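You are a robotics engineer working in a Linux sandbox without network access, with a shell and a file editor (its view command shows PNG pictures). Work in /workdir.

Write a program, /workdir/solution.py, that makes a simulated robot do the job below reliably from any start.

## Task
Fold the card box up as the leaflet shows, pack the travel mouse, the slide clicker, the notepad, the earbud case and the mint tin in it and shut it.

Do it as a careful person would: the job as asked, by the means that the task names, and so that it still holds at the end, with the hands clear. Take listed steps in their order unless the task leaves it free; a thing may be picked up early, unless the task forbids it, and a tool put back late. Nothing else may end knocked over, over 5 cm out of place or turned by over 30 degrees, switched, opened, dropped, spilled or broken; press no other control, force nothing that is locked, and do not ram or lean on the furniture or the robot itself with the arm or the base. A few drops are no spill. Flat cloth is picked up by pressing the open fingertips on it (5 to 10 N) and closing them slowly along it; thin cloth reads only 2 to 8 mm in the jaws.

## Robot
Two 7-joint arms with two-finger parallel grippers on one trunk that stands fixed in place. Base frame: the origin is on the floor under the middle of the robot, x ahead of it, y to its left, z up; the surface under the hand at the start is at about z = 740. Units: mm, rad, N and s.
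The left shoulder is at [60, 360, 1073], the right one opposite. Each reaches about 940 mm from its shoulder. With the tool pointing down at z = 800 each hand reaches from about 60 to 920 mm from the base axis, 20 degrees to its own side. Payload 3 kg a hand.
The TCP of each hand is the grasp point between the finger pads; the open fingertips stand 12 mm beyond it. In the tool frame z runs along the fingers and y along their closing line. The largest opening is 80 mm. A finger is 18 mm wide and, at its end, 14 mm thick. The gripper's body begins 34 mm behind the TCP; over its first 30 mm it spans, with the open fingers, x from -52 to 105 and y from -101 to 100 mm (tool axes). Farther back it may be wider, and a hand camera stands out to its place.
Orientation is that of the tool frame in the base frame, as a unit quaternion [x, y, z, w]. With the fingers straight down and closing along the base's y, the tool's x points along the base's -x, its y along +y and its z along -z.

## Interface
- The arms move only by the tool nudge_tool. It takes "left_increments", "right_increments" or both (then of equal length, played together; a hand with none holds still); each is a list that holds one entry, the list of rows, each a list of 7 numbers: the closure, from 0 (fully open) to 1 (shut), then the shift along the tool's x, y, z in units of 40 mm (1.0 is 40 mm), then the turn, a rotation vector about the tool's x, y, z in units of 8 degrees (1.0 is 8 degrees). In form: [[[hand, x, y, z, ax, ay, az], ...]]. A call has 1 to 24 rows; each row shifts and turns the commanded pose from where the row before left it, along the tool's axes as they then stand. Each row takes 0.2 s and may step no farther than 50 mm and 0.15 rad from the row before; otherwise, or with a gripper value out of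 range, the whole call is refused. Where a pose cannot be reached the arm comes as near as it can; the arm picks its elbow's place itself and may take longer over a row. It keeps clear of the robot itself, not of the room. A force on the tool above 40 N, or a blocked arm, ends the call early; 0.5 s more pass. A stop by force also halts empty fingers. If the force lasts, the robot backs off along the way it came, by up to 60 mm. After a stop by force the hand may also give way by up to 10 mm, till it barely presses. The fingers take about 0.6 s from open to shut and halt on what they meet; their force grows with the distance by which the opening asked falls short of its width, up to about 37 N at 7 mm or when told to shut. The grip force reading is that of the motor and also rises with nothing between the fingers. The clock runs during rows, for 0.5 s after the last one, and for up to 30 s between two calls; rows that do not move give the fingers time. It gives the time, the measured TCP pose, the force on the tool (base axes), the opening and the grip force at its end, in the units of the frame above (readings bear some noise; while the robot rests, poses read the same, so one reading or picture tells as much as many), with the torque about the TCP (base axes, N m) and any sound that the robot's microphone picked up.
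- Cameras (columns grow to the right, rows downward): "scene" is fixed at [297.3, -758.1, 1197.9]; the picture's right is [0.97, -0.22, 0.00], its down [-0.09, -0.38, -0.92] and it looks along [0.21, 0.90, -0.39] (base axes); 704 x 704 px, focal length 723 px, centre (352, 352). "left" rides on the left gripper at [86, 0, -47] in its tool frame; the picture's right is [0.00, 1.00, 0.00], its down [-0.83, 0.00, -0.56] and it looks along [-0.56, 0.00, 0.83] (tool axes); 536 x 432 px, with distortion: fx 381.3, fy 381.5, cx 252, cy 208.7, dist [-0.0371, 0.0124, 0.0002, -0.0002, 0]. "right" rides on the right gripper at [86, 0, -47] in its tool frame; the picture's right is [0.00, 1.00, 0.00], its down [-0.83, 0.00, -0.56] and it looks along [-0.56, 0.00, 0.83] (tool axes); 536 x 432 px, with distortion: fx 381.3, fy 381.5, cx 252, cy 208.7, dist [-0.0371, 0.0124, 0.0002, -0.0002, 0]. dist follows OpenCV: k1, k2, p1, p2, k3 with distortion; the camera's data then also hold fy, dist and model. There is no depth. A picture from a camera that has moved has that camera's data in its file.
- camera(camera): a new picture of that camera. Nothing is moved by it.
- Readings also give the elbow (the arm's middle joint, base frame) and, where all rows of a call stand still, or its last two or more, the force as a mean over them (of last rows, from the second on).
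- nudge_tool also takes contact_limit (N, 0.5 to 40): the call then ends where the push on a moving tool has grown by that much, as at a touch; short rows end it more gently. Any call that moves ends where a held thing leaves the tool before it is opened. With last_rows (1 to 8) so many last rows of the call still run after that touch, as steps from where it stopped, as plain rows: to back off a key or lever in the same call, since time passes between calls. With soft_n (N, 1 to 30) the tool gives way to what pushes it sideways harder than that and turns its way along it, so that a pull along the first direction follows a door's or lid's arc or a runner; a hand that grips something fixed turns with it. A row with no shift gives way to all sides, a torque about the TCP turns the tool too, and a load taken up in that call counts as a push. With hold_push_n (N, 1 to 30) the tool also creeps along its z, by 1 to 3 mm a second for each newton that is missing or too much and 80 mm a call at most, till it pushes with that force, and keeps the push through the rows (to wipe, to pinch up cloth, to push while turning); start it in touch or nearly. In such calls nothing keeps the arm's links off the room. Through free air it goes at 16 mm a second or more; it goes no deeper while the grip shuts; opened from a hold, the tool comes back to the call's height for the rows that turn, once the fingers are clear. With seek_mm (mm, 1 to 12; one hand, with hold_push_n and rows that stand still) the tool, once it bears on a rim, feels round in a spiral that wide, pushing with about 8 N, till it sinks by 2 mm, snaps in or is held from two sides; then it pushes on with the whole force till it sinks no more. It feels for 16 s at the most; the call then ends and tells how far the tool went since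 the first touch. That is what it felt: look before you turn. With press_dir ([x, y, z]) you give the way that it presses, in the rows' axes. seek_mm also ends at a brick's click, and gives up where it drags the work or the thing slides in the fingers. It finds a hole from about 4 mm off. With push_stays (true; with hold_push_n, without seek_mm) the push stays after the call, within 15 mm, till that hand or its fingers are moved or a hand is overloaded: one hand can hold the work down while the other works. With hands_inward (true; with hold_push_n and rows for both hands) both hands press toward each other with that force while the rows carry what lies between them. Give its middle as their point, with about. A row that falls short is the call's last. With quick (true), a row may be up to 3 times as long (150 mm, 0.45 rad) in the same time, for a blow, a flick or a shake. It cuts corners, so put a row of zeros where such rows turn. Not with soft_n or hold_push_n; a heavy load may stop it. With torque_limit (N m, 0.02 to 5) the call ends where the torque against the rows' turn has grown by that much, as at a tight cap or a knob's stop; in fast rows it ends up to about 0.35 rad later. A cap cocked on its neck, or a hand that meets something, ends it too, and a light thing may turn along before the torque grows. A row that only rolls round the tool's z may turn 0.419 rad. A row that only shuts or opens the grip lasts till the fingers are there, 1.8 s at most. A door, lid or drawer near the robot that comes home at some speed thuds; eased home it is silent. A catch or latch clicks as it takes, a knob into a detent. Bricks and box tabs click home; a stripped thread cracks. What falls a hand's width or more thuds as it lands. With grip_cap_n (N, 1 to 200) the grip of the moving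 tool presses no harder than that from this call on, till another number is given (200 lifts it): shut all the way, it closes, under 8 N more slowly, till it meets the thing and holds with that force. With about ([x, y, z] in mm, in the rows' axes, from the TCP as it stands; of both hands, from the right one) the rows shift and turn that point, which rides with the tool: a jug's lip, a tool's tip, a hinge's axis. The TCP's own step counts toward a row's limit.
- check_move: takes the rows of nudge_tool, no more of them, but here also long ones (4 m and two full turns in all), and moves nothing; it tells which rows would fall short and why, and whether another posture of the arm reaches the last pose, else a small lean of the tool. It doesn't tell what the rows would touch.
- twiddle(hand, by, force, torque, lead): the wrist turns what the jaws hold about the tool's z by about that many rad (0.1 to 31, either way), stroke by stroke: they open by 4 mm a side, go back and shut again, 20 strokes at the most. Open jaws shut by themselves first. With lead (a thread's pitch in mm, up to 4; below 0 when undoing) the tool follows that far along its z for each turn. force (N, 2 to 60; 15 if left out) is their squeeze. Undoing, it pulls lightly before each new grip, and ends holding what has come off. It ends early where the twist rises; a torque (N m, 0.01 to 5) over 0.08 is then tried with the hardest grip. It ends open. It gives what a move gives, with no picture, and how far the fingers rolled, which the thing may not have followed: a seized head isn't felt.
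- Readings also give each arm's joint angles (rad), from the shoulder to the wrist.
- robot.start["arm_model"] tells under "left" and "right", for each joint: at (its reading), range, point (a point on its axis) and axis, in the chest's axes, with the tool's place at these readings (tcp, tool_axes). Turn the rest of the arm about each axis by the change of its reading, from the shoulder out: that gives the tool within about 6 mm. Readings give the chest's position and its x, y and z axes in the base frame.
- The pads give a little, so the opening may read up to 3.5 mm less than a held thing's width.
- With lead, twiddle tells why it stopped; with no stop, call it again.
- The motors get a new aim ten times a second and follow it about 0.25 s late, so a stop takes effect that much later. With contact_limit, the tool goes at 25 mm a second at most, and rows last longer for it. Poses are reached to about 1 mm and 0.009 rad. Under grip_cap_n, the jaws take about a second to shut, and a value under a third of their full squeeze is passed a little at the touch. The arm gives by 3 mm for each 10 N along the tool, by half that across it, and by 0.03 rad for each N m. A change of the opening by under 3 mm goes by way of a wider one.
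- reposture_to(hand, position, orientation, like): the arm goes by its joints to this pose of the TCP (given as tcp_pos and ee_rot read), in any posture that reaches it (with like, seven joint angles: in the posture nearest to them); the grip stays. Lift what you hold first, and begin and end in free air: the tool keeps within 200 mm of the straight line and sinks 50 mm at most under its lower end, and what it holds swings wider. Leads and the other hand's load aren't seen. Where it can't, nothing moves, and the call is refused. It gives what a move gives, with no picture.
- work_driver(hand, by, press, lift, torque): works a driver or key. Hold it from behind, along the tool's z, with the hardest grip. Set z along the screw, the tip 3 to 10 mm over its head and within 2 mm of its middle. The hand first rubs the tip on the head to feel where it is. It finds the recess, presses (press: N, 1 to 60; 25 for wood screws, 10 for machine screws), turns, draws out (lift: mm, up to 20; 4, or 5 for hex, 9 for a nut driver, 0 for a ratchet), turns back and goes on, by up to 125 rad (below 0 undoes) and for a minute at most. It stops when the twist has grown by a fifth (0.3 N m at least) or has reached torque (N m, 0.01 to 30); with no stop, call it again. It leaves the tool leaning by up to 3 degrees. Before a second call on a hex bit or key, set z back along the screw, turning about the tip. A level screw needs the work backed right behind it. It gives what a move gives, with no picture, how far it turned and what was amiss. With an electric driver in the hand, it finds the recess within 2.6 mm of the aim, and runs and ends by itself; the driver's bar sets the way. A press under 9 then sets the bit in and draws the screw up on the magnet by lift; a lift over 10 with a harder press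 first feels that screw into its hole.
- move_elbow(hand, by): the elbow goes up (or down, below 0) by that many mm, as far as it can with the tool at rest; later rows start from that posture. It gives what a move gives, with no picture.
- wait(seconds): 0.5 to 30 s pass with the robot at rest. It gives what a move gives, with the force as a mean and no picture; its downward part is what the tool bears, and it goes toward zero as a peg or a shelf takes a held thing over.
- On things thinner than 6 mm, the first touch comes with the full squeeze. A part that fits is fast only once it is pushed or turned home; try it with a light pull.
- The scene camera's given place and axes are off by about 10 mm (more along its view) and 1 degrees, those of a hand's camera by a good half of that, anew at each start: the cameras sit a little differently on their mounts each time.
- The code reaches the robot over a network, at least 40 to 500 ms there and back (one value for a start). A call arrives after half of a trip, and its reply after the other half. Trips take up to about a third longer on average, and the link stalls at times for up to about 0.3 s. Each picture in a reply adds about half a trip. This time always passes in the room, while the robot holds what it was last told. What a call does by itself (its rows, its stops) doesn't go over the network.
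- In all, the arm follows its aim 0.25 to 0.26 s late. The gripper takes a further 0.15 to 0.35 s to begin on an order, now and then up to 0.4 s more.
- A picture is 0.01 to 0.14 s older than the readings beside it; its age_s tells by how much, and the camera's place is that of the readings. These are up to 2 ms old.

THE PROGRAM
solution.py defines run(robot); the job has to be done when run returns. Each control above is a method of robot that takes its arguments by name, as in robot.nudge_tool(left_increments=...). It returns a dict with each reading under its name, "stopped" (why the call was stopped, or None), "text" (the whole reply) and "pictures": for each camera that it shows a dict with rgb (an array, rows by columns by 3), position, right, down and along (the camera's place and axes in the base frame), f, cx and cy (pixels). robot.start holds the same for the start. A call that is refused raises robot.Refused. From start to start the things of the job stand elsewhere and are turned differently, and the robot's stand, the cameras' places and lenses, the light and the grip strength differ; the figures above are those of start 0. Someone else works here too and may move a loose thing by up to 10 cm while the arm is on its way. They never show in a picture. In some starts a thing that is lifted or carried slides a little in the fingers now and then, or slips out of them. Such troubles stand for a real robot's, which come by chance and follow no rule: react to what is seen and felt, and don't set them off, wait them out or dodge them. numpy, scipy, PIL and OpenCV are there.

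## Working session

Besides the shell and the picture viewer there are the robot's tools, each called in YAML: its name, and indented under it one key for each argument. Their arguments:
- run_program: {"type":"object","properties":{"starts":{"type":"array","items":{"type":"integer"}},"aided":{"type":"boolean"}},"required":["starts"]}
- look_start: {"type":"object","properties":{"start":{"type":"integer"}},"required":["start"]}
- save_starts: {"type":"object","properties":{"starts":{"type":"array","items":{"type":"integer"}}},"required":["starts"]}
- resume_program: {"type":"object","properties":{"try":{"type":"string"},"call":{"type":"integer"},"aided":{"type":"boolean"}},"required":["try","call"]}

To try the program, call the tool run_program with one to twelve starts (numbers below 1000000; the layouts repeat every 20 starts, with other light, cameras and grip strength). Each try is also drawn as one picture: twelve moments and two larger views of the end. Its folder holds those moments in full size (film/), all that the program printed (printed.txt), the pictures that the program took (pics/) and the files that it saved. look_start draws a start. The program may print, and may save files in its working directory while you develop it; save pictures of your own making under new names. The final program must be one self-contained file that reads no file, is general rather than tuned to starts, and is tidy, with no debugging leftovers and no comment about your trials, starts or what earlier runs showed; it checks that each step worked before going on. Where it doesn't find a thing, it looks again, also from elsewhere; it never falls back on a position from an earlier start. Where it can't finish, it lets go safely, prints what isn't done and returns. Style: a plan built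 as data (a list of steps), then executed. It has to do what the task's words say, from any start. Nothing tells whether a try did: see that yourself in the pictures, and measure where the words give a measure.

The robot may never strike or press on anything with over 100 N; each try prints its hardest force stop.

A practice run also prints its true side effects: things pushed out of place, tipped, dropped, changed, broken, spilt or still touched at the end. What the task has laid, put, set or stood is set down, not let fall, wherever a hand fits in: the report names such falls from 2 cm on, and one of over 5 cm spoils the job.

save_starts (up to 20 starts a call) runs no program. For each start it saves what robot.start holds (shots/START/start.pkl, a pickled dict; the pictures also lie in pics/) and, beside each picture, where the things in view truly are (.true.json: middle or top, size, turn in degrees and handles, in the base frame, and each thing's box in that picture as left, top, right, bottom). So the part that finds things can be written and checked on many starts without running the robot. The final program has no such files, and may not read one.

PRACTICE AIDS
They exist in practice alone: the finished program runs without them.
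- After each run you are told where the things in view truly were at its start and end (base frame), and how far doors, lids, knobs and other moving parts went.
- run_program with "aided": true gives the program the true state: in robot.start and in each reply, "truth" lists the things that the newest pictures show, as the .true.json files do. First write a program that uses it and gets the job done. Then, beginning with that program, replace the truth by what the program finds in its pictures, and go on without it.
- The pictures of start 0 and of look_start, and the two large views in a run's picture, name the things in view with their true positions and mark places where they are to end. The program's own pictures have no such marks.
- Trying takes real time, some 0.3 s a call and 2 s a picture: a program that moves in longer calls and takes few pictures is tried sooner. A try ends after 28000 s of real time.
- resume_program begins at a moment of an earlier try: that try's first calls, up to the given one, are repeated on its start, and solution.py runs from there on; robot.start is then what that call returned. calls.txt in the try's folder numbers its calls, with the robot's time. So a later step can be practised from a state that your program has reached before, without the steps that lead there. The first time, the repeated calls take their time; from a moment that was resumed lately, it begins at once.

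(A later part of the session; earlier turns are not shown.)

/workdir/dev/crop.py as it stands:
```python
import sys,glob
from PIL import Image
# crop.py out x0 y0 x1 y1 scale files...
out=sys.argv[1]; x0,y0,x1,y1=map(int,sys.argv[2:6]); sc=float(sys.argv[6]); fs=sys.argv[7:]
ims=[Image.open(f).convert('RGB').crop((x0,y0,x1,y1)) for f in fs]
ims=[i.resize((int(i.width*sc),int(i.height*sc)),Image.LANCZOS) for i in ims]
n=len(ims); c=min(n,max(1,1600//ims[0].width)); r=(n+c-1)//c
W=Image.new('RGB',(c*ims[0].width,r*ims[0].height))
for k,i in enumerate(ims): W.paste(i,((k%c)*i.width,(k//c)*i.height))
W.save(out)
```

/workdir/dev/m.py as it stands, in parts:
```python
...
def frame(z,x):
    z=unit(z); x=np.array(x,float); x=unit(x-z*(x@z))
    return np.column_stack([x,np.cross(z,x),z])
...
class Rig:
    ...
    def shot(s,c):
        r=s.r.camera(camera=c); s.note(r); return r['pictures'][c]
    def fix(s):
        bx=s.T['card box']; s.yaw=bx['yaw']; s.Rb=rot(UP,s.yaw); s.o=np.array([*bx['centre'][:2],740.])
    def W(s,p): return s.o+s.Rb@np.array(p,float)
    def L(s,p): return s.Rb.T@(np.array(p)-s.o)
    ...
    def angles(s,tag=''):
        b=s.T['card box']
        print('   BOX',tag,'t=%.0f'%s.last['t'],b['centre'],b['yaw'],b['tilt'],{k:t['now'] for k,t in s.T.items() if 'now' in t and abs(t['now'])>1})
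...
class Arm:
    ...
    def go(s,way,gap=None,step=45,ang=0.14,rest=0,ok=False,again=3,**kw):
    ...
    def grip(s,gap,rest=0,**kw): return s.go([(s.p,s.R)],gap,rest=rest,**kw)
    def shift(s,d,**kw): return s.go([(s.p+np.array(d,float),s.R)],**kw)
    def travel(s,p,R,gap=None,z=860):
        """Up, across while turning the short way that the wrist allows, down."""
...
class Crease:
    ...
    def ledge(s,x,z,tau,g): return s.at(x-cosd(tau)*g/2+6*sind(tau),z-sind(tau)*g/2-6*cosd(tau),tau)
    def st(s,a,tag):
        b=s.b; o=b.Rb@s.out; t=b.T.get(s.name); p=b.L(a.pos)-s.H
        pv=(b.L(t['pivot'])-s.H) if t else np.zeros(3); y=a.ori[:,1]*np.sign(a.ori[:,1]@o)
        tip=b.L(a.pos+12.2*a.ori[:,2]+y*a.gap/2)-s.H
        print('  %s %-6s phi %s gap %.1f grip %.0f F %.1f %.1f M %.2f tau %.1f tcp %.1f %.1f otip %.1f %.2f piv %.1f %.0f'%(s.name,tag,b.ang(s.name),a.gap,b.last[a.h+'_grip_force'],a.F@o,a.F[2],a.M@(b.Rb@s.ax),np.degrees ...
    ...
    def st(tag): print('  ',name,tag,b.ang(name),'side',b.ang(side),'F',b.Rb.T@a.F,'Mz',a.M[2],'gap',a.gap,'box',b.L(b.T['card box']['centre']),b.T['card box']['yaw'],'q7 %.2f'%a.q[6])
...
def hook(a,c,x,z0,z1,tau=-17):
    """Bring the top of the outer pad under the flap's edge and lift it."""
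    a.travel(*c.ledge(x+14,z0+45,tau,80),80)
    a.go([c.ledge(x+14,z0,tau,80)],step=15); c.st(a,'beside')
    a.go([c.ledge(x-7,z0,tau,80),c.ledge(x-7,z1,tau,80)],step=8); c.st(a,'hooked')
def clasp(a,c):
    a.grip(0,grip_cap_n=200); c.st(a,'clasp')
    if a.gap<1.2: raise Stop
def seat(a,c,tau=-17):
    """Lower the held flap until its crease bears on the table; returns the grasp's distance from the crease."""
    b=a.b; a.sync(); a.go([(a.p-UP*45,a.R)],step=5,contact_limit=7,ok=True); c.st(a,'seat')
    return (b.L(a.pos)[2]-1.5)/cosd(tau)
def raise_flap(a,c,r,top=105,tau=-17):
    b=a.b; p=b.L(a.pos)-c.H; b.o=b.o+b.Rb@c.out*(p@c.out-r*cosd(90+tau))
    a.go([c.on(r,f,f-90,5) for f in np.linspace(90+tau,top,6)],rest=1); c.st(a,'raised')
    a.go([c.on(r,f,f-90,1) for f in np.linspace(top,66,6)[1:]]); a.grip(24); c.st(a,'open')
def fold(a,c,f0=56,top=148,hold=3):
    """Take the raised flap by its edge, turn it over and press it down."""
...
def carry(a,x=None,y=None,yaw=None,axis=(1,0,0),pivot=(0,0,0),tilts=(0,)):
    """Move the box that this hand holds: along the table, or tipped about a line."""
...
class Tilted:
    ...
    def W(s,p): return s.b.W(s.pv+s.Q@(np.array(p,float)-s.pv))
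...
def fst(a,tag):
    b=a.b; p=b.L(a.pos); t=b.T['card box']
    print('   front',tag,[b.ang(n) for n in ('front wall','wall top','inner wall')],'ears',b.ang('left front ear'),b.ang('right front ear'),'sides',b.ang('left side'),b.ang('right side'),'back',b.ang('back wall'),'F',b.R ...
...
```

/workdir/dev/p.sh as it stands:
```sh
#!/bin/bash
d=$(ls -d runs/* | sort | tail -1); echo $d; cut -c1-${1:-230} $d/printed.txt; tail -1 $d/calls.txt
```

resume_program:
  try: "031_start10"
  call: 148
  aided: true

```text
start 10: the program ran to its end; ended at 298 s after 16 calls; force stops 0; side effects: desk box lid is still touched; picture: runs/032_start10/film.png
truly, at the start (base frame, mm): card box middle [549.0, 168.0, 741.0], turned 8.0 degrees; travel mouse middle [509.0, -123.0, 754.0], turned 71.0 degrees; card box inside top [548.0, 170.0, 743.0], turned 8.0 degrees; slide clicker middle [582.0, -250.0, 749.0], turned 136.0 degrees; notepad middle [680.0, -200.0, 750.0], turned -14.0 degrees; earbud case middle [647.0, -71.0, 751.0], turned 41.0 degrees; mint tin middle [770.0, -204.0, 749.0], turned 34.0 degrees; blue bag roll middle [505.0, -375.0, 822.0], turned -90.0 degrees; black bag roll middle [600.0, -375.0, 822.0], turned -90.0 degrees; green bag roll middle [695.0, -375.0, 822.0], turned -90.0 degrees; rod middle [600.0, -463.0, 760.0], turned -90.0 degrees; card box right side middle [668.0, 185.0, 741.0], turned to 0.0 degrees (shut 90.0, open 0.0); card box back wall middle [533.0, 273.0, 741.0], turned to -0.0 degrees (shut 90.0, open 0.0); card box front wall middle [564.0, 63.0, 741.0], turned to -0.0 degrees (shut 90.0, open 0.0); card box right back ear middle [653.0, 290.0, 741.0], turned to 0.0 degrees (shut 90.0, open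 0.0); card box right front ear middle [684.0, 79.0, 741.0], turned to -0.0 degrees (shut 90.0, open 0.0)
truly, at the end (base frame, mm): card box middle [514.0, 125.0, 742.0], turned 0.0 degrees; travel mouse middle [509.0, -123.0, 754.0], turned 71.0 degrees; card box inside top [514.0, 127.0, 743.0], turned 0.0 degrees; slide clicker middle [582.0, -250.0, 749.0], turned 136.0 degrees; notepad middle [680.0, -200.0, 750.0], turned -14.0 degrees; earbud case middle [647.0, -71.0, 751.0], turned 41.0 degrees; card box lid middle [516.0, 332.0, 741.0], turned to 0.0 degrees (shut 90.0, open 0.0); card box inner wall middle [514.0, 33.0, 799.0], turned to 70.6 degrees (shut 90.0, open 0.0); card box wall top middle [514.0, 12.0, 784.0], turned to 26.8 degrees (shut 90.0, open 0.0); card box front wall middle [514.0, 28.0, 761.0], turned to 52.0 degrees (shut 90.0, open 0.0); card box right front ear middle [582.0, 44.0, 767.0], turned to 85.5 degrees (shut 90.0, open 0.0); card box left front ear middle [445.0, 44.0, 768.0], turned to 84.6 degrees (shut 90.0, open 0.0); card box back wall middle [515.0, 231.0, 742.0], turned to -0.1 degrees (shut 90.0, open 0.0); card box lid flap middle [516.0, 429.0, 742.0], turned to 0.2 degrees (shut 90.0, open 0.0); card box left lid wing middle [405.0, 336.0, 742.0], turned to 0.3 degrees (shut 90.0, open 0.0); card box right lid wing middle [626.0, 335.0, 742.0], turned to 1.3 degrees (shut 90.0, open 0.0)
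truly, parts that move: card box right side turns from 90 (shut) to 0 (open) degrees: 0 at the start, 0 to 88.1 on the way, 87.7 at the end; card box back wall turns from 90 (shut) to 0 (open) degrees: -0 at the start, -1 to 3.3 on the way, -0.1 at the end; card box front wall turns from 90 (shut) to 0 (open) degrees: -0 at the start, -0 to 90.8 on the way, 52 at the end; card box right back ear turns from 90 (shut) to 0 (open) degrees: 0 at the start, 0 to 82.9 on the way, 82.9 at the end; card box right front ear turns from 90 (shut) to 0 (open) degrees: -0 at the start, -0 to 94.5 on the way, 85.5 at the end; card box inner wall turns from 90 (shut) to 0 (open) degrees: 67.3 at the start, 26.3 to 122.8 on the way, 70.6 at the end; card box wall top turns from 90 (shut) to 0 (open) degrees: 22 at the start, 11.4 to 56 on the way, 26.8 at the end; card box left front ear turns from 90 (shut) to 0 (open) degrees: 82.3 at the start, 82.3 to 93.5 on the way, 84.6 at the end
   front before [50.0, 11.4, 33.3] ears 82.9 82.9 sides None None back -0.1 F [-0.1 -1.1 -0.1] gap 61.8 tcp [  -1.9 -173.4   85.7] box [0. 0. 2.] 0.0 0 
   front 135 [79.4, 13.6, 39.9] ears 87.6 87.8 sides None None back 0.9 F [1.4 0.2 0. ] gap 61.5 tcp [  -1.1 -110.5   83.6] box [0. 0. 3.] 0.0 1 
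   front 168 [90.6, 21.2, 54.2] ears 91.9 91.6 sides 82.6 None back -0.1 F [ 1.3 -0.6  1.9] gap 61.5 tcp [ -1.4 -83.8  62.9] box [0. 0. 1.] 0.0 0 
   front 180 [90.7, 24.4, 64.9] ears 92.4 92.5 sides 82.5 None back -0.1 F [-0.7 -1.5  3.2] gap 42.8 tcp [ -0.9 -68.8  59.9] box [0. 0. 1.] 0.0 0 
   front 200 [90.7, 26.6, 79.6] ears 92.7 92.8 sides 82.5 None back -0.1 F [ 0.5 -1.2  4.7] gap 40.5 tcp [ -0.8 -68.3  51.3] box [0. 0. 1.] 0.0 0 
  ! right stopped in row 4 (right hand): the held thing left the tool; the comma  err [-1.6  0.6  3.9]
   front 220 [88.9, 23.9, 106.1] ears 89.4 89.5 sides 83.3 83.7 back -0.0 F [-0.6  1.4  4.5] gap 35.1 tcp [  0.6 -70.2  41.9] box [1. 0. 1.] 0.0 0 
   front 238 [89.4, 28.3, 114.3] ears 89.5 89.5 sides 83.3 85.0 back -0.0 F [-0.8  2.2  8.6] gap 27.3 tcp [  1.3 -71.5  38.9] box [1. 0. 2.] 0.0 0 
   front 254 [89.9, 38.6, 119.4] ears 89.6 89.6 sides 83.3 86.6 back -0.0 F [-0.3  0.6  9.5] gap 19.7 tcp [  1.2 -73.9  36.8] box [1. 0. 1.] 0.0 0 
   front 270 [90.6, 56.0, 122.8] ears 90.0 90.0 sides 87.5 87.5 back -1.0 F [1.5 2.9 7.5] gap 8.5 tcp [  1.  -78.1  33.2] box [1. 0. 2.] 0.0 0 
   front open [88.7, 43.4, 111.6] ears 89.5 89.5 sides 87.7 87.7 back -0.9 F [-0.1  1.2  1.5] gap 35.9 tcp [  1.  -77.6  34. ] box [0. 0. 2.] 0.0 0 
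   front free [52.0, 26.8, 70.6] ears 84.6 85.6 sides 86.6 87.7 back -0.1 F [ 0.6 -0.4 -0.4] gap 35.7 tcp [  0.6 -79.4  91.4] box [ 0. -4.  2.] 0.0 0
```

```bash
cd /workdir; dev/p.sh 1 | tail -1; d=$(ls -d runs/* | sort | tail -1);  python dev/crop.py pics/t.png 160 230 520 520 1.45 $(ls $d/pics/*scene.png | tail -3)
```

```text
164 298.1 s camera
```

View /workdir/pics/t.png

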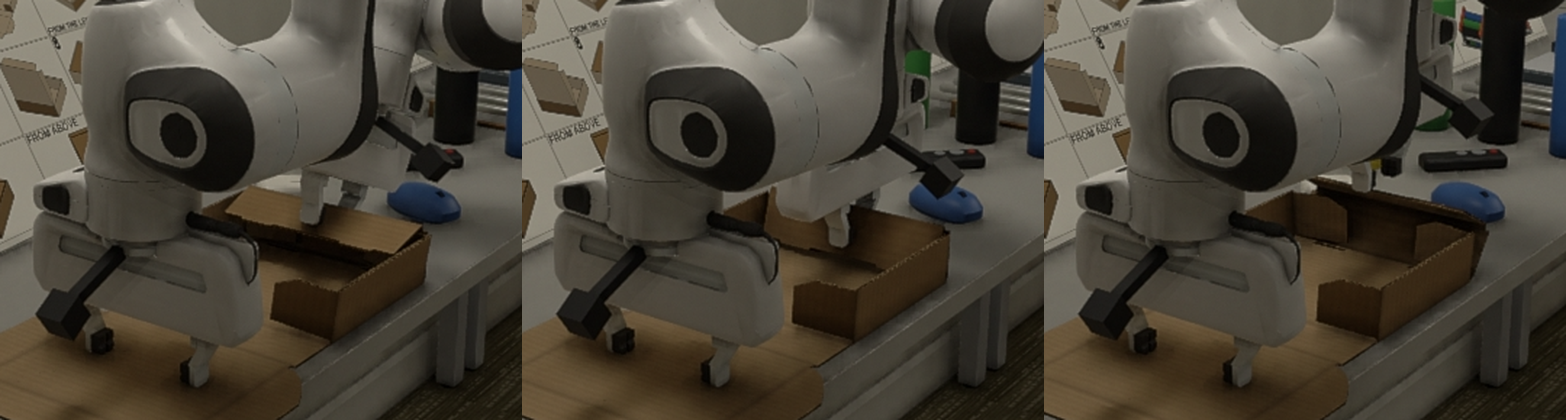

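```bash
cd /workdir && tail -8 runs/032_start10/calls.txt; cat > dev/e.py <<'E'
def run(robot):
    b=Rig(robot); L,R=b.arm['left'],b.arm['right']
    try:
        b.shot('scene'); b.shot('right'); b.fix(); fst(R,'start')
        R.gap_aim=0; R.grip(0,1,grip_cap_n=10); fst(R,'soft')
        for k in range(9):
            R.shift(-UP*(4 if k<3 else 2.5),step=2,rest=2); fst(R,'down%d'%k)
            if R.F[2]>31: break
        R.grip(0,2,grip_cap_n=200); fst(R,'hard')
        R.grip(36); fst(R,'open'); R.shift(UP*70); b.shot('scene'); fst(R,'free')
    except Stop: b.angles('STOP')
E
cat dev/m.py dev/e.py > solution.py
```

```text
157 288.4 s nudge_tool
158 290.8 s nudge_tool
159 292.6 s nudge_tool
160 292.9 s camera
161 295.0 s nudge_tool
162 296.8 s nudge_tool
163 297.9 s nudge_tool
164 298.1 s camera
```

resume_program:
  try: "032_start10"
  call: 161
  aided: true

```text
start 10: the program ran to its end; ended at 316 s after 16 calls; force stops 0; side effects: desk box lid is still touched; picture: runs/033_start10/film.png
truly, at the start (base frame, mm): card box middle [549.0, 168.0, 741.0], turned 8.0 degrees; travel mouse middle [509.0, -123.0, 754.0], turned 71.0 degrees; card box inside top [548.0, 170.0, 743.0], turned 8.0 degrees; slide clicker middle [582.0, -250.0, 749.0], turned 136.0 degrees; notepad middle [680.0, -200.0, 750.0], turned -14.0 degrees; earbud case middle [647.0, -71.0, 751.0], turned 41.0 degrees; mint tin middle [770.0, -204.0, 749.0], turned 34.0 degrees; blue bag roll middle [505.0, -375.0, 822.0], turned -90.0 degrees; black bag roll middle [600.0, -375.0, 822.0], turned -90.0 degrees; green bag roll middle [695.0, -375.0, 822.0], turned -90.0 degrees; rod middle [600.0, -463.0, 760.0], turned -90.0 degrees; card box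 right side middle [668.0, 185.0, 741.0], turned to 0.0 degrees (shut 90.0, open 0.0); card box back wall middle [533.0, 273.0, 741.0], turned to -0.0 degrees (shut 90.0, open 0.0); card box front wall middle [564.0, 63.0, 741.0], turned to -0.0 degrees (shut 90.0, open 0.0); card box right back ear middle [653.0, 290.0, 741.0], turned to 0.0 degrees (shut 90.0, open 0.0); card box right front ear middle [684.0, 79.0, 741.0], turned to -0.0 degrees (shut 90.0, open 0.0)
truly, at the end (base frame, mm): card box middle [515.0, 130.0, 742.0], turned 0.0 degrees; travel mouse middle [509.0, -123.0, 754.0], turned 71.0 degrees; card box inside top [515.0, 132.0, 743.0], turned 0.0 degrees; slide clicker middle [582.0, -250.0, 749.0], turned 136.0 degrees; notepad middle [680.0, -200.0, 750.0], turned -14.0 degrees; earbud case middle [647.0, -71.0, 751.0], turned 41.0 degrees; card box lid middle [516.0, 337.0, 741.0], turned to 0.1 degrees (shut 90.0, open 0.0); card box wall top middle [515.0, 51.0, 791.0], turned to 74.3 degrees (shut 90.0, open 0.0); card box inner wall middle [515.0, 55.0, 768.0], turned to 104.5 degrees (shut 90.0, open 0.0); card box front wall middle [515.0, 48.0, 766.0], turned to 89.7 degrees (shut 90.0, open 0.0); card box back wall middle [515.0, 236.0, 742.0], turned to -0.2 degrees (shut 90.0, open 0.0); card box lid flap middle [516.0, 434.0, 742.0], turned to 0.2 degrees (shut 90.0, open 0.0); card box left lid wing middle [405.0, 341.0, 742.0], turned to 0.3 degrees (shut 90.0, open 0.0); card box right lid wing middle [627.0, 340.0, 742.0], turned to 1.3 degrees (shut 90.0, open 0.0); card box left side middle [418.0, 130.0, 766.0], turned to 88.7 degrees (shut 90.0, open 0.0); card box right side middle [612.0, 130.0, 766.0], turned to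 88.7 degrees (shut 90.0, open 0.0)
truly, parts that move: card box right side turns from 90 (shut) to 0 (open) degrees: 0 at the start, 0 to 88.7 on the way, 88.7 at the end; card box back wall turns from 90 (shut) to 0 (open) degrees: -0 at the start, -1.1 to 0.9 on the way, -0.2 at the end; card box front wall turns from 90 (shut) to 0 (open) degrees: -0 at the start, -0 to 90.7 on the way, 89.7 at the end; card box right back ear turns from 90 (shut) to 0 (open) degrees: 0 at the start, 0 to 0 on the way, 0 at the end; card box right front ear turns from 90 (shut) to 0 (open) degrees: -0 at the start, -0 to 92.8 on the way, 89.6 at the end; card box lid turns from 90 (shut) to 0 (open) degrees: 0.1 at the start, 0 to 0.8 on the way, 0.1 at the end; card box inner wall turns from 90 (shut) to 0 (open) degrees: 33.3 at the start, 33.3 to 122.8 on the way, 104.5 at the end; card box wall top turns from 90 (shut) to 0 (open) degrees: 11.4 at the start, 11.4 to 79.1 on the way, 74.3 at the end
   front start [90.6, 57.1, 122.0] ears 90.0 90.0 sides 87.6 87.6 back -1.1 F [1.5 2.6 7.3] gap 8.6 tcp [  0.2 -77.9  33.4] box [0. 0. 2.] 0.0 0 
   front soft [90.5, 58.3, 120.7] ears 90.0 90.0 sides 87.7 87.7 back -0.5 F [1.3 0.5 6. ] gap 9.0 tcp [  0.2 -77.9  33.2] box [0. 0. 2.] 0.0 0 
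   front down0 [90.5, 59.4, 119.9] ears 90.0 90.0 sides 87.8 87.8 back -0.5 F [-1.1 -2.7 12.8] gap 9.0 tcp [  0.2 -77.9  33. ] box [0. 0. 2.] 0.0 0 
   front down1 [90.5, 60.0, 119.4] ears 90.0 90.0 sides 87.9 87.9 back -0.4 F [-2.3 -4.2 17.6] gap 9.0 tcp [  0.4 -77.9  30.1] box [0. 0. 2.] 0.0 0 
   front down2 [90.5, 60.3, 119.2] ears 90.0 90.0 sides 87.9 87.9 back -0.3 F [-1.6 -2.7 18.2] gap 9.1 tcp [  0.9 -77.7  26.6] box [0. 0. 2.] 0.0 0 
   front down3 [90.5, 60.4, 119.1] ears 90.0 90.0 sides 87.9 87.9 back -0.5 F [-0.8 -2.7 17.4] gap 9.0 tcp [  1.2 -77.8  24.6] box [0. 1. 2.] 0.0 0 
   front down4 [90.5, 60.6, 118.9] ears 90.0 90.0 sides 88.0 88.0 back -0.6 F [-1.1 -2.1 16.6] gap 9.1 tcp [  1.5 -77.9  20.8] box [0. 1. 2.] 0.0 0 
   front down5 [90.5, 61.0, 118.6] ears 90.0 90.0 sides 88.0 88.0 back -0.6 F [-1.6 -2.2 21.7] gap 9.1 tcp [  1.5 -77.9  20.6] box [0. 1. 2.] 0.0 0 
   front down6 [90.4, 62.3, 117.3] ears 90.0 89.9 sides 88.0 88.0 back -0.6 F [-2.8 -3.6 26.4] gap 9.1 tcp [  1.6 -77.9  20.5] box [0. 1. 2.] 0.0 0 
   front down7 [90.2, 65.8, 114.1] ears 90.0 89.8 sides 88.2 88.2 back -0.6 F [-3.7 -6.3 31. ] gap 9.4 tcp [  1.7 -77.7  20.1] box [0. 1. 2.] 0.0 0 
   front down8 [89.7, 77.4, 102.9] ears 90.0 89.6 sides 88.7 88.7 back -1.0 F [-5.2 -8.2 35.8] gap 9.6 tcp [  1.9 -77.8  19. ] box [0. 1. 2.] 0.0 0 
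   front hard [89.7, 79.1, 101.3] ears 90.0 89.6 sides 88.7 88.7 back -1.0 F [-4.8 -7.9 35.3] gap 9.3 tcp [  2.  -77.8  18.8] box [0. 1. 2.] 0.0 0 
   front open [89.6, 76.4, 102.5] ears 90.0 89.6 sides 88.7 88.7 back -0.2 F [0.2 0.1 1.5] gap 36.1 tcp [  2.2 -77.7  19.4] box [0. 1. 2.] 0.0 0 
   front free [89.7, 74.5, 104.4] ears 90.0 89.6 sides 88.7 88.7 back -0.2 F [ 0.   0.  -1.2] gap 36.1 tcp [ -0.9 -79.   72. ] box [0. 1. 2.] 0.0 0
```

```bash
cd /workdir && tail -8 runs/033_start10/calls.txt; grep -il "click\|sound" runs/*/printed.txt runs/*/calls.txt | head; cat > dev/e.py <<'E'
def run(robot):
    b=Rig(robot); L,R=b.arm['left'],b.arm['right']
    try:
        b.shot('scene'); b.shot('right'); b.fix(); fst(R,'start'); print(list(b.last))
        for k in range(9):
            R.shift(-UP*2.5,step=2,rest=2); fst(R,'down%d'%k)
            if R.F[2]>31: break
        print(b.last['text'])
        R.shift(UP*70); b.shot('scene'); fst(R,'free')
    except Stop: b.angles('STOP')
E
cat dev/m.py dev/e.py > solution.py
```

```text
170 306.6 s nudge_tool
171 308.1 s nudge_tool
172 309.7 s nudge_tool
173 311.2 s nudge_tool
174 312.5 s nudge_tool
175 314.9 s nudge_tool
176 316.0 s nudge_tool
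177 316.2 s camera
runs/002_start0/printed.txt
```

resume_program:
  try: "033_start10"
  call: 175
  aided: true

```text
start 10: the program ran to its end; ended at 319 s after 5 calls; force stops 0; side effects: desk box lid is still touched; picture: runs/034_start10/film.png
truly, at the start (base frame, mm): card box middle [549.0, 168.0, 741.0], turned 8.0 degrees; travel mouse middle [509.0, -123.0, 754.0], turned 71.0 degrees; card box inside top [548.0, 170.0, 743.0], turned 8.0 degrees; slide clicker middle [582.0, -250.0, 749.0], turned 136.0 degrees; notepad middle [680.0, -200.0, 750.0], turned -14.0 degrees; earbud case middle [647.0, -71.0, 751.0], turned 41.0 degrees; mint tin middle [770.0, -204.0, 749.0], turned 34.0 degrees; blue bag roll middle [505.0, -375.0, 822.0], turned -90.0 degrees; black bag roll middle [600.0, -375.0, 822.0], turned -90.0 degrees; green bag roll middle [695.0, -375.0, 822.0], turned -90.0 degrees; rod middle [600.0, -463.0, 760.0], turned -90.0 degrees; card box right side middle [668.0, 185.0, 741.0], turned to 0.0 degrees (shut 90.0, open 0.0); card box back wall middle [533.0, 273.0, 741.0], turned to -0.0 degrees (shut 90.0, open 0.0); card box front wall middle [564.0, 63.0, 741.0], turned to -0.0 degrees (shut 90.0, open 0.0); card box right back ear middle [653.0, 290.0, 741.0], turned to 0.0 degrees (shut 90.0, open 0.0); card box right front ear middle [684.0, 79.0, 741.0], turned to -0.0 degrees (shut 90.0, open 0.0)
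truly, at the end (base frame, mm): card box middle [515.0, 130.0, 742.0], turned 0.0 degrees; travel mouse middle [509.0, -123.0, 754.0], turned 71.0 degrees; card box inside top [515.0, 132.0, 743.0], turned 0.0 degrees; slide clicker middle [582.0, -250.0, 749.0], turned 136.0 degrees; notepad middle [680.0, -200.0, 750.0], turned -14.0 degrees; earbud case middle [647.0, -71.0, 751.0], turned 41.0 degrees; card box lid middle [516.0, 337.0, 741.0], turned to 0.3 degrees (shut 90.0, open 0.0); card box wall top middle [515.0, 51.0, 791.0], turned to 87.1 degrees (shut 90.0, open 0.0); card box inner wall middle [515.0, 55.0, 767.0], turned to 92.0 degrees (shut 90.0, open 0.0); card box front wall middle [515.0, 48.0, 766.0], turned to 89.4 degrees (shut 90.0, open 0.0); card box back wall middle [515.0, 236.0, 742.0], turned to -0.3 degrees (shut 90.0, open 0.0); card box lid flap middle [516.0, 434.0, 742.0], turned to 0.2 degrees (shut 90.0, open 0.0); card box left lid wing middle [405.0, 341.0, 742.0], turned to 0.3 degrees (shut 90.0, open 0.0); card box right lid wing middle [627.0, 340.0, 742.0], turned to 1.3 degrees (shut 90.0, open 0.0); card box right side middle [612.0, 130.0, 766.0], turned to 89.2 degrees (shut 90.0, open 0.0); card box left side middle [418.0, 130.0, 766.0], turned to 89.2 degrees (shut 90.0, open 0.0)
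truly, parts that move: card box right side turns from 90 (shut) to 0 (open) degrees: 0 at the start, 0 to 89.2 on the way, 89.2 at the end; card box back wall turns from 90 (shut) to 0 (open) degrees: -0 at the start, -1.1 to -0 on the way, -0.3 at the end; card box front wall turns from 90 (shut) to 0 (open) degrees: -0 at the start, -0 to 90.6 on the way, 89.4 at the end; card box right back ear turns from 90 (shut) to 0 (open) degrees: 0 at the start, 0 to 0 on the way, 0 at the end; card box right front ear turns from 90 (shut) to 0 (open) degrees: -0 at the start, -0 to -0 on the way, -0 at the end; card box inner wall turns from 90 (shut) to 0 (open) degrees: 122.8 at the start, 92 to 122.8 on the way, 92 at the end; card box lid turns from 90 (shut) to 0 (open) degrees: 0.7 at the start, -0 to 0.8 on the way, 0.3 at the end; card box wall top turns from 90 (shut) to 0 (open) degrees: 56 at the start, 56 to 87.9 on the way, 87.1 at the end
   front start [89.6, 76.1, 102.8] ears None None sides 88.7 88.7 back -0.2 F [0.1 0.1 1.4] gap 36.0 tcp [  2.2 -78.6  19.4] box [0. 0. 2.] 0.0 0 
['stopped', 'text', 't', 'left_tcp_pos', 'left_ee_rot', 'left_ft_force', 'left_mean force', 'left_wrist_torque', 'left_finger_gap', 'left_grip_force', 'left_joint angles', 'left_elbow', 'right_tcp_pos', 'right_ee_rot', 'right_ft_force', 'right_mean force', 'right_wrist_torque', 'right_finger_gap', 'right_grip_force', 'right_joint angles', 'right_elbow', "right joints allow a turn about the tool's z of", 'chest position', 'chest axes', 'truth', 'pictures', 'arm_model']
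  ! right  heard: click, click err [0.  1.8 0.7]
   front down0 [90.6, 87.9, 92.6] ears None None sides 89.1 89.1 back -0.0 F [-5.2 -3.4 34.7] gap 36.0 tcp [  2.2 -76.8  17.6] box [0. 0. 1.] 0.0 0 heard: click, click
t: 317.1
left_tcp_pos: [513.9, 329.8, 755.3]
left_ee_rot: [0.708, 0.706, 0.0, 0.0]
left_ft_force: [0.4, 0.0, 2.3]
left_mean force: [0.31, 0.17, 1.89]
left_wrist_torque: [0.0, 0.07, 0.02]
left_finger_gap: 80.1
left_grip_force: 0.0
left_joint angles: [0.019, 0.449, 0.033, 2.496, -0.068, 0.199, -1.459]
left_elbow: [273.2, 351.7, 1321.4]
right_tcp_pos: [517.2, 53.2, 757.6]
right_ee_rot: [0.001, 1.0, 0.006, 0.006]
right_ft_force: [-5.6, -3.7, 35.3]
right_mean force: [-5.16, -3.4, 34.68]
right_wrist_torque: [0.16, -0.01, 0.01]
right_finger_gap: 36.0
right_grip_force: 0.0
right_joint angles: [0.429, 0.74, 0.295, 1.916, -0.396, 0.524, 0.997]
right_elbow: [293.6, -225.4, 1251.4]
right joints allow a turn about the tool's z of: [1.92, -5.061]
chest position: [-0.7, -0.2, 1072.9]
chest axes: [[1.0, 0.0, 0.0007], [0.0, 1.0, 0.0002], [-0.0007, -0.0002, 1.0]]
heard: click, click
   front free [89.4, 87.1, 92.0] ears None None sides 89.2 89.2 back -0.3 F [0.5 0.1 0.7] gap 36.0 tcp [  1.6 -81.8  72.4] box [0. 0. 2.] 0.0 0
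```

```bash
cd /workdir; dev/p.sh | head -40
```

```text
runs/034_start10
   front start [89.6, 76.1, 102.8] ears None None sides 88.7 88.7 back -0.2 F [0.1 0.1 1.4] gap 36.0 tcp [  2.2 -78.6  19.4] box [0. 0. 2.] 0.0 0 
['stopped', 'text', 't', 'left_tcp_pos', 'left_ee_rot', 'left_ft_force', 'left_mean force', 'left_wrist_torque', 'left_finger_gap', 'left_grip_force', 'left_joint angles', 'left_elbow', 'right_tcp_pos', 'right_ee_rot', 'right_ft_f
  ! right  heard: click, click err [0.  1.8 0.7]
   front down0 [90.6, 87.9, 92.6] ears None None sides 89.1 89.1 back -0.0 F [-5.2 -3.4 34.7] gap 36.0 tcp [  2.2 -76.8  17.6] box [0. 0. 1.] 0.0 0 heard: click, click
t: 317.1
left_tcp_pos: [513.9, 329.8, 755.3]
left_ee_rot: [0.708, 0.706, 0.0, 0.0]
left_ft_force: [0.4, 0.0, 2.3]
left_mean force: [0.31, 0.17, 1.89]
left_wrist_torque: [0.0, 0.07, 0.02]
left_finger_gap: 80.1
left_grip_force: 0.0
left_joint angles: [0.019, 0.449, 0.033, 2.496, -0.068, 0.199, -1.459]
left_elbow: [273.2, 351.7, 1321.4]
right_tcp_pos: [517.2, 53.2, 757.6]
right_ee_rot: [0.001, 1.0, 0.006, 0.006]
right_ft_force: [-5.6, -3.7, 35.3]
right_mean force: [-5.16, -3.4, 34.68]
right_wrist_torque: [0.16, -0.01, 0.01]
right_finger_gap: 36.0
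right_grip_force: 0.0
right_joint angles: [0.429, 0.74, 0.295, 1.916, -0.396, 0.524, 0.997]
right_elbow: [293.6, -225.4, 1251.4]
right joints allow a turn about the tool's z of: [1.92, -5.061]
chest position: [-0.7, -0.2, 1072.9]
chest axes: [[1.0, 0.0, 0.0007], [0.0, 1.0, 0.0002], [-0.0007, -0.0002, 1.0]]
heard: click, click
   front free [89.4, 87.1, 92.0] ears None None sides 89.2 89.2 back -0.3 F [0.5 0.1 0.7] gap 36.0 tcp [  1.6 -81.8  72.4] box [0. 0. 2.] 0.0 0 
180 319.2 s camera
```

```bash
cd /workdir && cat >> dev/m.py <<'E'
def hold_front(a,X=0):
    b=a.b; p,R=b.W([X,-78.5,38]),b.Rb@frame([0,0,-1],[-1,0,0])
    a.travel(p+UP*45,R,40); a.go([(p,R)],step=15); a.grip(0,grip_cap_n=200); a.held=(b.L(a.p),b.Rb.T@a.R)
E
cat > dev/e.py <<'E'
def run(robot):
    b=Rig(robot); L,R=b.arm['left'],b.arm['right']
    try:
        b.shot('scene'); b.fix(); edge=405
        L.shift(UP*60); L.travel([560,480,950],frame([0,0,-1],[0,1,0]),80)
        hold_front(R); carry(R,edge+102,50,0); R.grip(40); R.shift(UP*45); b.shot('scene'); b.fix()
        c=Crease(b,'left lid wing',(-92.5,215),(-1,0),(0,-1),40.5)
        hook(R,c,40.5,-2.5,30); b.shot('right'); clasp(R,c); r=seat(R,c); print(r); raise_flap(R,c,r,top=90); fold(R,c,f0=45,hold=8); b.angles()
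        R.shift(UP*45); b.fix(); hold_front(R); carry(R,edge+125,50,0)
        carry(R,pivot=(0,-83,0),tilts=(4,8,11)); b.angles('pitched')
        d=Crease(b,'right lid wing',(92.5,215),(1,0),(0,1),40.5)
        L.travel(*d.ledge(54,110,-17,60),60); b.shot('left'); b.shot('scene'); d.st(L,'above'); b.angles()
        L.go([d.ledge(54,24,-17,60)],step=15); d.st(L,'beside'); b.angles()
    except Stop: b.angles('STOP')
E
cat dev/m.py dev/e.py > solution.py
```

```text
(no output)
```

resume_program:
  try: "034_start10"
  call: 180
  aided: true

```text
start 10: the program ran to its end; ended at 391 s after 37 calls; force stops 0; side effects: desk box front is still touched; desk box inner is still touched; desk box lid is still touched; picture: runs/035_start10/film.png
truly, at the start (base frame, mm): card box middle [549.0, 168.0, 741.0], turned 8.0 degrees; travel mouse middle [509.0, -123.0, 754.0], turned 71.0 degrees; card box inside top [548.0, 170.0, 743.0], turned 8.0 degrees; slide clicker middle [582.0, -250.0, 749.0], turned 136.0 degrees; notepad middle [680.0, -200.0, 750.0], turned -14.0 degrees; earbud case middle [647.0, -71.0, 751.0], turned 41.0 degrees; mint tin middle [770.0, -204.0, 749.0], turned 34.0 degrees; blue bag roll middle [505.0, -375.0, 822.0], turned -90.0 degrees; black bag roll middle [600.0, -375.0, 822.0], turned -90.0 degrees; green bag roll middle [695.0, -375.0, 822.0], turned -90.0 degrees; rod middle [600.0, -463.0, 760.0], turned -90.0 degrees; card box right side middle [668.0, 185.0, 741.0], turned to 0.0 degrees (shut 90.0, open 0.0); card box back wall middle [533.0, 273.0, 741.0], turned to -0.0 degrees (shut 90.0, open 0.0); card box front wall middle [564.0, 63.0, 741.0], turned to -0.0 degrees (shut 90.0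, open 0.0); card box right back ear middle [653.0, 290.0, 741.0], turned to 0.0 degrees (shut 90.0, open 0.0); card box right front ear middle [684.0, 79.0, 741.0], turned to -0.0 degrees (shut 90.0, open 0.0)
truly, at the end (base frame, mm): card box middle [530.0, 49.0, 755.0], turned 0.0 degrees; travel mouse middle [509.0, -123.0, 754.0], turned 71.0 degrees; card box inside top [530.0, 50.0, 756.0], turned 0.0 degrees; slide clicker middle [582.0, -250.0, 749.0], turned 136.0 degrees; notepad middle [680.0, -200.0, 750.0], turned -14.0 degrees; mint tin middle [770.0, -204.0, 749.0], turned 34.0 degrees; card box right lid wing middle [640.0, 259.0, 763.0], turned to 1.3 degrees (shut 90.0, open 0.0); card box inner wall middle [531.0, -30.0, 768.0], turned to 96.7 degrees (shut 90.0, open 0.0); card box front wall middle [531.0, -36.0, 766.0], turned to 89.5 degrees (shut 90.0, open 0.0); card box wall top middle [531.0, -37.0, 791.0], turned to 83.8 degrees (shut 90.0, open 0.0); card box lid middle [529.0, 255.0, 763.0], turned to -5.0 degrees (shut 90.0, open 0.0); card box left side middle [434.0, 44.0, 779.0], turned to 89.1 degrees (shut 90.0, open 0.0); card box right side middle [627.0, 45.0, 779.0], turned to 89.1 degrees (shut 90.0, open 0.0); card box lid flap middle [528.0, 351.0, 755.0], turned to 0.3 degrees (shut 90.0, open 0.0); card box right back ear middle [600.0, 126.0, 792.0], turned to 82.6 degrees (shut 90.0, open 0.0); card box back wall middle [530.0, 154.0, 768.0], turned to -8.6 degrees (shut 90.0, open 0.0)
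truly, parts that move: card box right side turns from 90 (shut) to 0 (open) degrees: 0 at the start, 0 to 89.2 on the way, 89.1 at the end; card box back wall turns from 90 (shut) to 0 (open) degrees: -0 at the start, -8.6 to 0.3 on the way, -8.6 at the end; card box front wall turns from 90 (shut) to 0 (open) degrees: -0 at the start, -0 to 90.6 on the way, 89.5 at the end; card box right back ear turns from 90 (shut) to 0 (open) degrees: 0 at the start, 0 to 82.7 on the way, 82.6 at the end; card box right front ear turns from 90 (shut) to 0 (open) degrees: -0 at the start, -0 to -0 on the way, -0 at the end; card box inner wall turns from 90 (shut) to 0 (open) degrees: 102.5 at the start, 92 to 102.8 on the way, 96.7 at the end; card box lid turns from 90 (shut) to 0 (open) degrees: 0.1 at the start, -5 to 0.3 on the way, -5 at the end; card box wall top turns from 90 (shut) to 0 (open) degrees: 76.4 at the start, 76.1 to 87.9 on the way, 83.8 at the end
9 grip 0 F -0.1 -0.7 M -0.03 tau -17.2 tcp -7.6 35.3 otip 27.0 11.85 piv -1.5 26
  left lid wing clasp  phi 66.2 gap 2.8 grip 35 F -0.3 0.1 M -0.14 tau -17.7 tcp -7.8 35.1 otip -10.2 23.05 piv -12.5 22
  ! right stopped in row 6 (right hand): the force on the tool changed by as muc  err [-1.1  1.5 26.4]
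  left lid wing seat   phi 71.4 gap 2.8 grip 35 F -0.2 1.4 M -0.11 tau -17.5 tcp -6.7 16.5 otip -9.0 4.44 piv -10.5 4
15.685376347307221
  left lid wing raised phi 89.2 gap 2.8 grip 35 F 0.0 4.0 M -0.20 tau -0.1 tcp -1.0 15.1 otip 0.4 2.90 piv -1.2 1
  left lid wing open   phi 48.2 gap 22.4 grip 0 F -4.2 4.2 M -0.01 tau -23.8 tcp 1.4 21.5 otip 6.7 5.82 piv -6.2 2
  left lid wing shut   phi 61.1 gap 2.1 grip 35 F -1.0 4.1 M -0.21 tau -24.1 tcp 15.4 40.4 otip 11.4 28.83 piv -5.2 1
  left lid wing over   phi 122.2 gap 2.0 grip 35 F -3.9 16.6 M 0.16 tau 31.1 tcp -23.0 39.2 otip -15.9 29.27 piv 0.8 1
  left lid wing top    phi 160.5 gap 8.5 grip 13 F -3.0 10.6 M 0.18 tau 21.7 tcp -35.6 22.7 otip -27.2 12.94 piv 1.8 1
  left lid wing back   phi 96.0 gap 13.4 grip 0 F 0.5 -0.2 M -0.03 tau 2.5 tcp -1.1 41.8 otip 6.1 29.91 piv 0.8 1
  left lid wing SET    phi 96.0 gap 30.1 grip 0 F -0.1 -0.1 M 0.05 tau 2.5 tcp -1.2 42.0 otip 14.4 30.47 piv 0.8 1
   BOX  t=375 [517.0, 56.0, 741.0] 0.0 0 {'wall top': 85.4, 'inner wall': 93.7, 'front wall': 89.4, 'left lid wing': 96.0, 'right lid wing': 1.3, 'right side': 89.1, 'left side': 89.1, 'left back ear': 82.7, 'right back ear': 82.6}
   BOX pitched t=386 [531.0, 49.0, 756.0] 0.0 10 {'wall top': 84.5, 'inner wall': 96.0, 'front wall': 89.5, 'back wall': -1.9, 'left lid wing': 96.0, 'right lid wing': 1.3, 'right side': 89.1, 'left side': 89.1, 'left back ear': 82.7, 'right back ear': 82.6}
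  right lid wing above  phi 1.3 gap 60.0 grip 0 F -0.3 -0.3 M 0.00 tau -17.1 tcp 23.4 112.7 otip 48.5 92.23 piv -0.5 46
   BOX  t=388 [531.0, 49.0, 756.0] 0.0 10 {'wall top': 84.3, 'inner wall': 96.2, 'front wall': 89.5, 'back wall': -1.9, 'left lid wing': 96.0, 'right lid wing': 1.3, 'right side': 89.1, 'left side': 89.1, 'left back ear': 82.7, 'right back ear': 82.6}
  right lid wing beside phi 1.3 gap 60.0 grip 0 F 0.6 0.5 M -0.01 tau -17.1 tcp 23.3 26.6 otip 48.4 6.13 piv -1.5 22
   BOX  t=391 [530.0, 49.0, 755.0] 0.0 9 {'lid': -5.0, 'wall top': 83.9, 'inner wall': 96.6, 'front wall': 89.5, 'back wall': -8.6, 'left lid wing': 96.0, 'right lid wing': 1.3, 'right side': 89.1, 'left side': 89.1, 'left back ear': 82.7, 'right back ear': 82.6}
```

```bash
cd /workdir; dev/p.sh | head -40
```

```text
runs/035_start10
  left lid wing beside phi 0.3 gap 79.9 grip 0 F -0.7 0.2 M 0.03 tau -17.2 tcp 14.3 3.3 otip 48.9 -20.15 piv -0.5 1
  left lid wing hooked phi 0.3 gap 79.9 grip 0 F -0.1 -0.7 M -0.03 tau -17.2 tcp -7.6 35.3 otip 27.0 11.85 piv -1.5 26
  left lid wing clasp  phi 66.2 gap 2.8 grip 35 F -0.3 0.1 M -0.14 tau -17.7 tcp -7.8 35.1 otip -10.2 23.05 piv -12.5 22
  ! right stopped in row 6 (right hand): the force on the tool changed by as muc  err [-1.1  1.5 26.4]
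  left lid wing seat   phi 71.4 gap 2.8 grip 35 F -0.2 1.4 M -0.11 tau -17.5 tcp -6.7 16.5 otip -9.0 4.44 piv -10.5 4
15.685376347307221
  left lid wing raised phi 89.2 gap 2.8 grip 35 F 0.0 4.0 M -0.20 tau -0.1 tcp -1.0 15.1 otip 0.4 2.90 piv -1.2 1
  left lid wing open   phi 48.2 gap 22.4 grip 0 F -4.2 4.2 M -0.01 tau -23.8 tcp 1.4 21.5 otip 6.7 5.82 piv -6.2 2
  left lid wing shut   phi 61.1 gap 2.1 grip 35 F -1.0 4.1 M -0.21 tau -24.1 tcp 15.4 40.4 otip 11.4 28.83 piv -5.2 1
  left lid wing over   phi 122.2 gap 2.0 grip 35 F -3.9 16.6 M 0.16 tau 31.1 tcp -23.0 39.2 otip -15.9 29.27 piv 0.8 1
  left lid wing top    phi 160.5 gap 8.5 grip 13 F -3.0 10.6 M 0.18 tau 21.7 tcp -35.6 22.7 otip -27.2 12.94 piv 1.8 1
  left lid wing back   phi 96.0 gap 13.4 grip 0 F 0.5 -0.2 M -0.03 tau 2.5 tcp -1.1 41.8 otip 6.1 29.91 piv 0.8 1
  left lid wing SET    phi 96.0 gap 30.1 grip 0 F -0.1 -0.1 M 0.05 tau 2.5 tcp -1.2 42.0 otip 14.4 30.47 piv 0.8 1
   BOX  t=375 [517.0, 56.0, 741.0] 0.0 0 {'wall top': 85.4, 'inner wall': 93.7, 'front wall': 89.4, 'left lid wing': 96.0, 'right lid wing': 1.3, 'right side': 89.1, 'left side': 89.1, 'left back ear': 82.7, 'right back ear': 82.6
   BOX pitched t=386 [531.0, 49.0, 756.0] 0.0 10 {'wall top': 84.5, 'inner wall': 96.0, 'front wall': 89.5, 'back wall': -1.9, 'left lid wing': 96.0, 'right lid wing': 1.3, 'right side': 89.1, 'left side': 89.1, 'left back ear': 8
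  right lid wing above  phi 1.3 gap 60.0 grip 0 F -0.3 -0.3 M 0.00 tau -17.1 tcp 23.4 112.7 otip 48.5 92.23 piv -0.5 46
   BOX  t=388 [531.0, 49.0, 756.0] 0.0 10 {'wall top': 84.3, 'inner wall': 96.2, 'front wall': 89.5, 'back wall': -1.9, 'left lid wing': 96.0, 'right lid wing': 1.3, 'right side': 89.1, 'left side': 89.1, 'left back ear': 82.7, 'r
  right lid wing beside phi 1.3 gap 60.0 grip 0 F 0.6 0.5 M -0.01 tau -17.1 tcp 23.3 26.6 otip 48.4 6.13 piv -1.5 22
   BOX  t=391 [530.0, 49.0, 755.0] 0.0 9 {'lid': -5.0, 'wall top': 83.9, 'inner wall': 96.6, 'front wall': 89.5, 'back wall': -8.6, 'left lid wing': 96.0, 'right lid wing': 1.3, 'right side': 89.1, 'left side': 89.1, 'left back ea
217 391.0 s nudge_tool
```

```bash
cd /workdir; tail -7 runs/035_start10/calls.txt; cat > dev/e.py <<'E'
def run(robot):
    b=Rig(robot); L,R=b.arm['left'],b.arm['right']
    try:
        b.shot('scene'); b.shot('left'); b.fix(); edge=405; b.o=np.array([530,50,740.]); b.yaw=0; b.Rb=np.eye(3)
        R.held=(np.array([0,-78.5,38]),frame([0,0,-1],[-1,0,0]))
        def prop_take(d,name):
            L.travel(*d.ledge(d.len+14,110,-20,80),80); b.shot('left')
            L.go([d.ledge(d.len+14,25,-20,80)],step=15); d.st(L,'beside'); b.angles()
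            L.go([d.ledge(d.len-9,25,-20,80),d.ledge(d.len-9,34,-20,80)],step=8); d.st(L,'hooked')
            carry(R,pivot=(0,-83,0),tilts=(4,0)); R.grip(70); d.st(L,'lowered'); clasp(L,d); b.angles()
            R.shift(UP*45)
            r=seat(L,d,-20); print(r); raise_flap(L,d,r,top=90,tau=-20); fold(L,d,f0=45,hold=8 if name=='flap' else 2); b.angles()
            L.shift(UP*45); b.shot('scene'); b.fix()
        prop_take(Crease(b,'right lid wing',(92.5,215),(1,0),(0,1),40.5),'wing')
        hold_front(R); carry(R,edge+125,50,0); carry(R,pivot=(0,-83,0),tilts=(4,8)); b.angles('pitched')
        prop_take(Crease(b,'lid flap',(0,283),(0,1),(-1,0),40),'flap')
    except Stop: b.angles('STOP')
E
cat dev/m.py dev/e.py > solution.py
```

```text
211 382.3 s nudge_tool
212 384.6 s nudge_tool
213 386.1 s nudge_tool
214 388.4 s nudge_tool
215 388.6 s camera
216 388.9 s camera
217 391.0 s nudge_tool
```

resume_program:
  try: "035_start10"
  call: 216
  aided: true

```text
start 10: the program ran to its end; ended at 415 s after 17 calls; force stops 1, the hardest at 40 N; side effects: desk box right dust is still touched; picture: runs/036_start10/film.png
truly, at the start (base frame, mm): card box middle [549.0, 168.0, 741.0], turned 8.0 degrees; travel mouse middle [509.0, -123.0, 754.0], turned 71.0 degrees; card box inside top [548.0, 170.0, 743.0], turned 8.0 degrees; slide clicker middle [582.0, -250.0, 749.0], turned 136.0 degrees; notepad middle [680.0, -200.0, 750.0], turned -14.0 degrees; earbud case middle [647.0, -71.0, 751.0], turned 41.0 degrees; mint tin middle [770.0, -204.0, 749.0], turned 34.0 degrees; blue bag roll middle [505.0, -375.0, 822.0], turned -90.0 degrees; black bag roll middle [600.0, -375.0, 822.0], turned -90.0 degrees; green bag roll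 middle [695.0, -375.0, 822.0], turned -90.0 degrees; rod middle [600.0, -463.0, 760.0], turned -90.0 degrees; card box right side middle [668.0, 185.0, 741.0], turned to 0.0 degrees (shut 90.0, open 0.0); card box back wall middle [533.0, 273.0, 741.0], turned to -0.0 degrees (shut 90.0, open 0.0); card box front wall middle [564.0, 63.0, 741.0], turned to -0.0 degrees (shut 90.0, open 0.0); card box right back ear middle [653.0, 290.0, 741.0], turned to 0.0 degrees (shut 90.0, open 0.0); card box right front ear middle [684.0, 79.0, 741.0], turned to -0.0 degrees (shut 90.0, open 0.0)
truly, at the end (base frame, mm): card box middle [520.0, 47.0, 742.0], turned 1.0 degrees; travel mouse middle [509.0, -123.0, 754.0], turned 71.0 degrees; card box inside top [520.0, 49.0, 744.0], turned 1.0 degrees; slide clicker middle [582.0, -250.0, 749.0], turned 136.0 degrees; notepad middle [680.0, -200.0, 750.0], turned -14.0 degrees; earbud case middle [647.0, -71.0, 751.0], turned 41.0 degrees; card box right lid wing middle [602.0, 258.0, 761.0], turned to 113.2 degrees (shut 90.0, open 0.0); card box wall top middle [520.0, -31.0, 792.0], turned to 82.6 degrees (shut 90.0, open 0.0); card box inner wall middle [520.0, -28.0, 768.0], turned to 96.5 degrees (shut 90.0, open 0.0); card box front wall middle [520.0, -35.0, 767.0], turned to 89.5 degrees (shut 90.0, open 0.0); card box lid middle [518.0, 254.0, 742.0], turned to -0.1 degrees (shut 90.0, open 0.0); card box left front ear middle [453.0, -32.0, 767.0], turned to 89.6 degrees (shut 90.0, open 0.0); card box lid flap middle [517.0, 351.0, 743.0], turned to 0.4 degrees (shut 90.0, open 0.0); card box right side middle [617.0, 48.0, 768.0], turned to 89.1 degrees (shut 90.0, open 0.0); card box right back ear middle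 [588.0, 130.0, 768.0], turned to 82.5 degrees (shut 90.0, open 0.0); card box back wall middle [519.0, 153.0, 743.0], turned to 0.0 degrees (shut 90.0, open 0.0)
truly, parts that move: card box right side turns from 90 (shut) to 0 (open) degrees: 0 at the start, 0 to 89.2 on the way, 89.1 at the end; card box back wall turns from 90 (shut) to 0 (open) degrees: -0 at the start, -1.9 to 0.3 on the way, 0 at the end; card box front wall turns from 90 (shut) to 0 (open) degrees: -0 at the start, -0 to 90.5 on the way, 89.5 at the end; card box right back ear turns from 90 (shut) to 0 (open) degrees: 0 at the start, 0 to 82.6 on the way, 82.5 at the end; card box right front ear turns from 90 (shut) to 0 (open) degrees: -0 at the start, -0 to -0 on the way, -0 at the end; card box lid turns from 90 (shut) to 0 (open) degrees: 0.3 at the start, -3.4 to 4.9 on the way, -0.1 at the end; card box wall top turns from 90 (shut) to 0 (open) degrees: 87.1 at the start, 82.6 to 87.1 on the way, 82.6 at the end; card box inner wall turns from 90 (shut) to 0 (open) degrees: 92 at the start, 92 to 96.6 on the way, 96.5 at the end
  right lid wing beside phi 1.3 gap 80.2 grip 0 F -0.3 0.1 M -0.03 tau -19.9 tcp 13.7 32.6 otip 47.3 7.50 piv -0.5 33
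   BOX  t=393 [531.0, 49.0, 755.0] 0.0 10 {'inner wall': 96.5, 'front wall': 89.5, 'wall top': 84.0, 'right lid wing': 1.3, 'left side': 89.1, 'right side': 89.1, 'lid': -3.4, 'right back ear': 82.6, 'left front ear': 89.6}
  right lid wing hooked phi 1.3 gap 80.2 grip 0 F -0.8 0.1 M 0.01 tau -19.7 tcp -7.9 43.4 otip 25.7 18.39 piv -0.5 36
  right lid wing lowered phi 1.4 gap 80.2 grip 0 F 0.3 -0.4 M 0.00 tau -19.7 tcp -7.9 43.1 otip 25.7 18.09 piv 0.5 31
  right lid wing clasp  phi 60.7 gap 2.6 grip 35 F -0.1 0.0 M -0.14 tau -20.0 tcp -7.9 43.1 otip -10.9 31.19 piv -12.5 31
   BOX  t=400 [519.0, 47.0, 757.0] 0.0 9 {'inner wall': 96.5, 'front wall': 89.5, 'wall top': 82.6, 'right lid wing': 60.7, 'left side': 89.1, 'right side': 89.1, 'right back ear': 82.6, 'left front ear': 89.6}
  ! left stopped in row 7 (left hand): the force on the tool changed by as much  err [-1.4 -0.5 19. ]
  right lid wing seat   phi 68.3 gap 2.6 grip 35 F 1.1 0.4 M -0.17 tau -20.3 tcp -9.4 17.0 otip -12.4 5.11 piv -14.5 4
16.49475547337664
  right lid wing raised phi 89.3 gap 2.6 grip 35 F 1.0 2.9 M -0.19 tau 0.2 tcp 1.6 15.0 otip 3.0 2.80 piv 1.5 2
  right lid wing open   phi 45.3 gap 22.8 grip 0 F -3.4 7.2 M 0.14 tau -23.6 tcp 7.2 21.5 otip 12.8 5.76 piv -5.5 2
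  right lid wing shut   phi 60.6 gap 2.5 grip 36 F -1.7 4.7 M -0.25 tau -24.0 tcp 16.1 40.6 otip 12.3 28.95 piv -4.5 1
  ! left stopped in row 10 (left hand): the force on the tool passed its limit   err [ 5.5 -0.1 15.6]
   BOX STOP t=415 [520.0, 46.0, 742.0] 0.0 0 {'inner wall': 96.5, 'front wall': 89.5, 'wall top': 82.6, 'right lid wing': 113.2, 'left side': 89.1, 'right side': 89.1, 'right back ear': 82.5, 'left front ear': 89.6}
```

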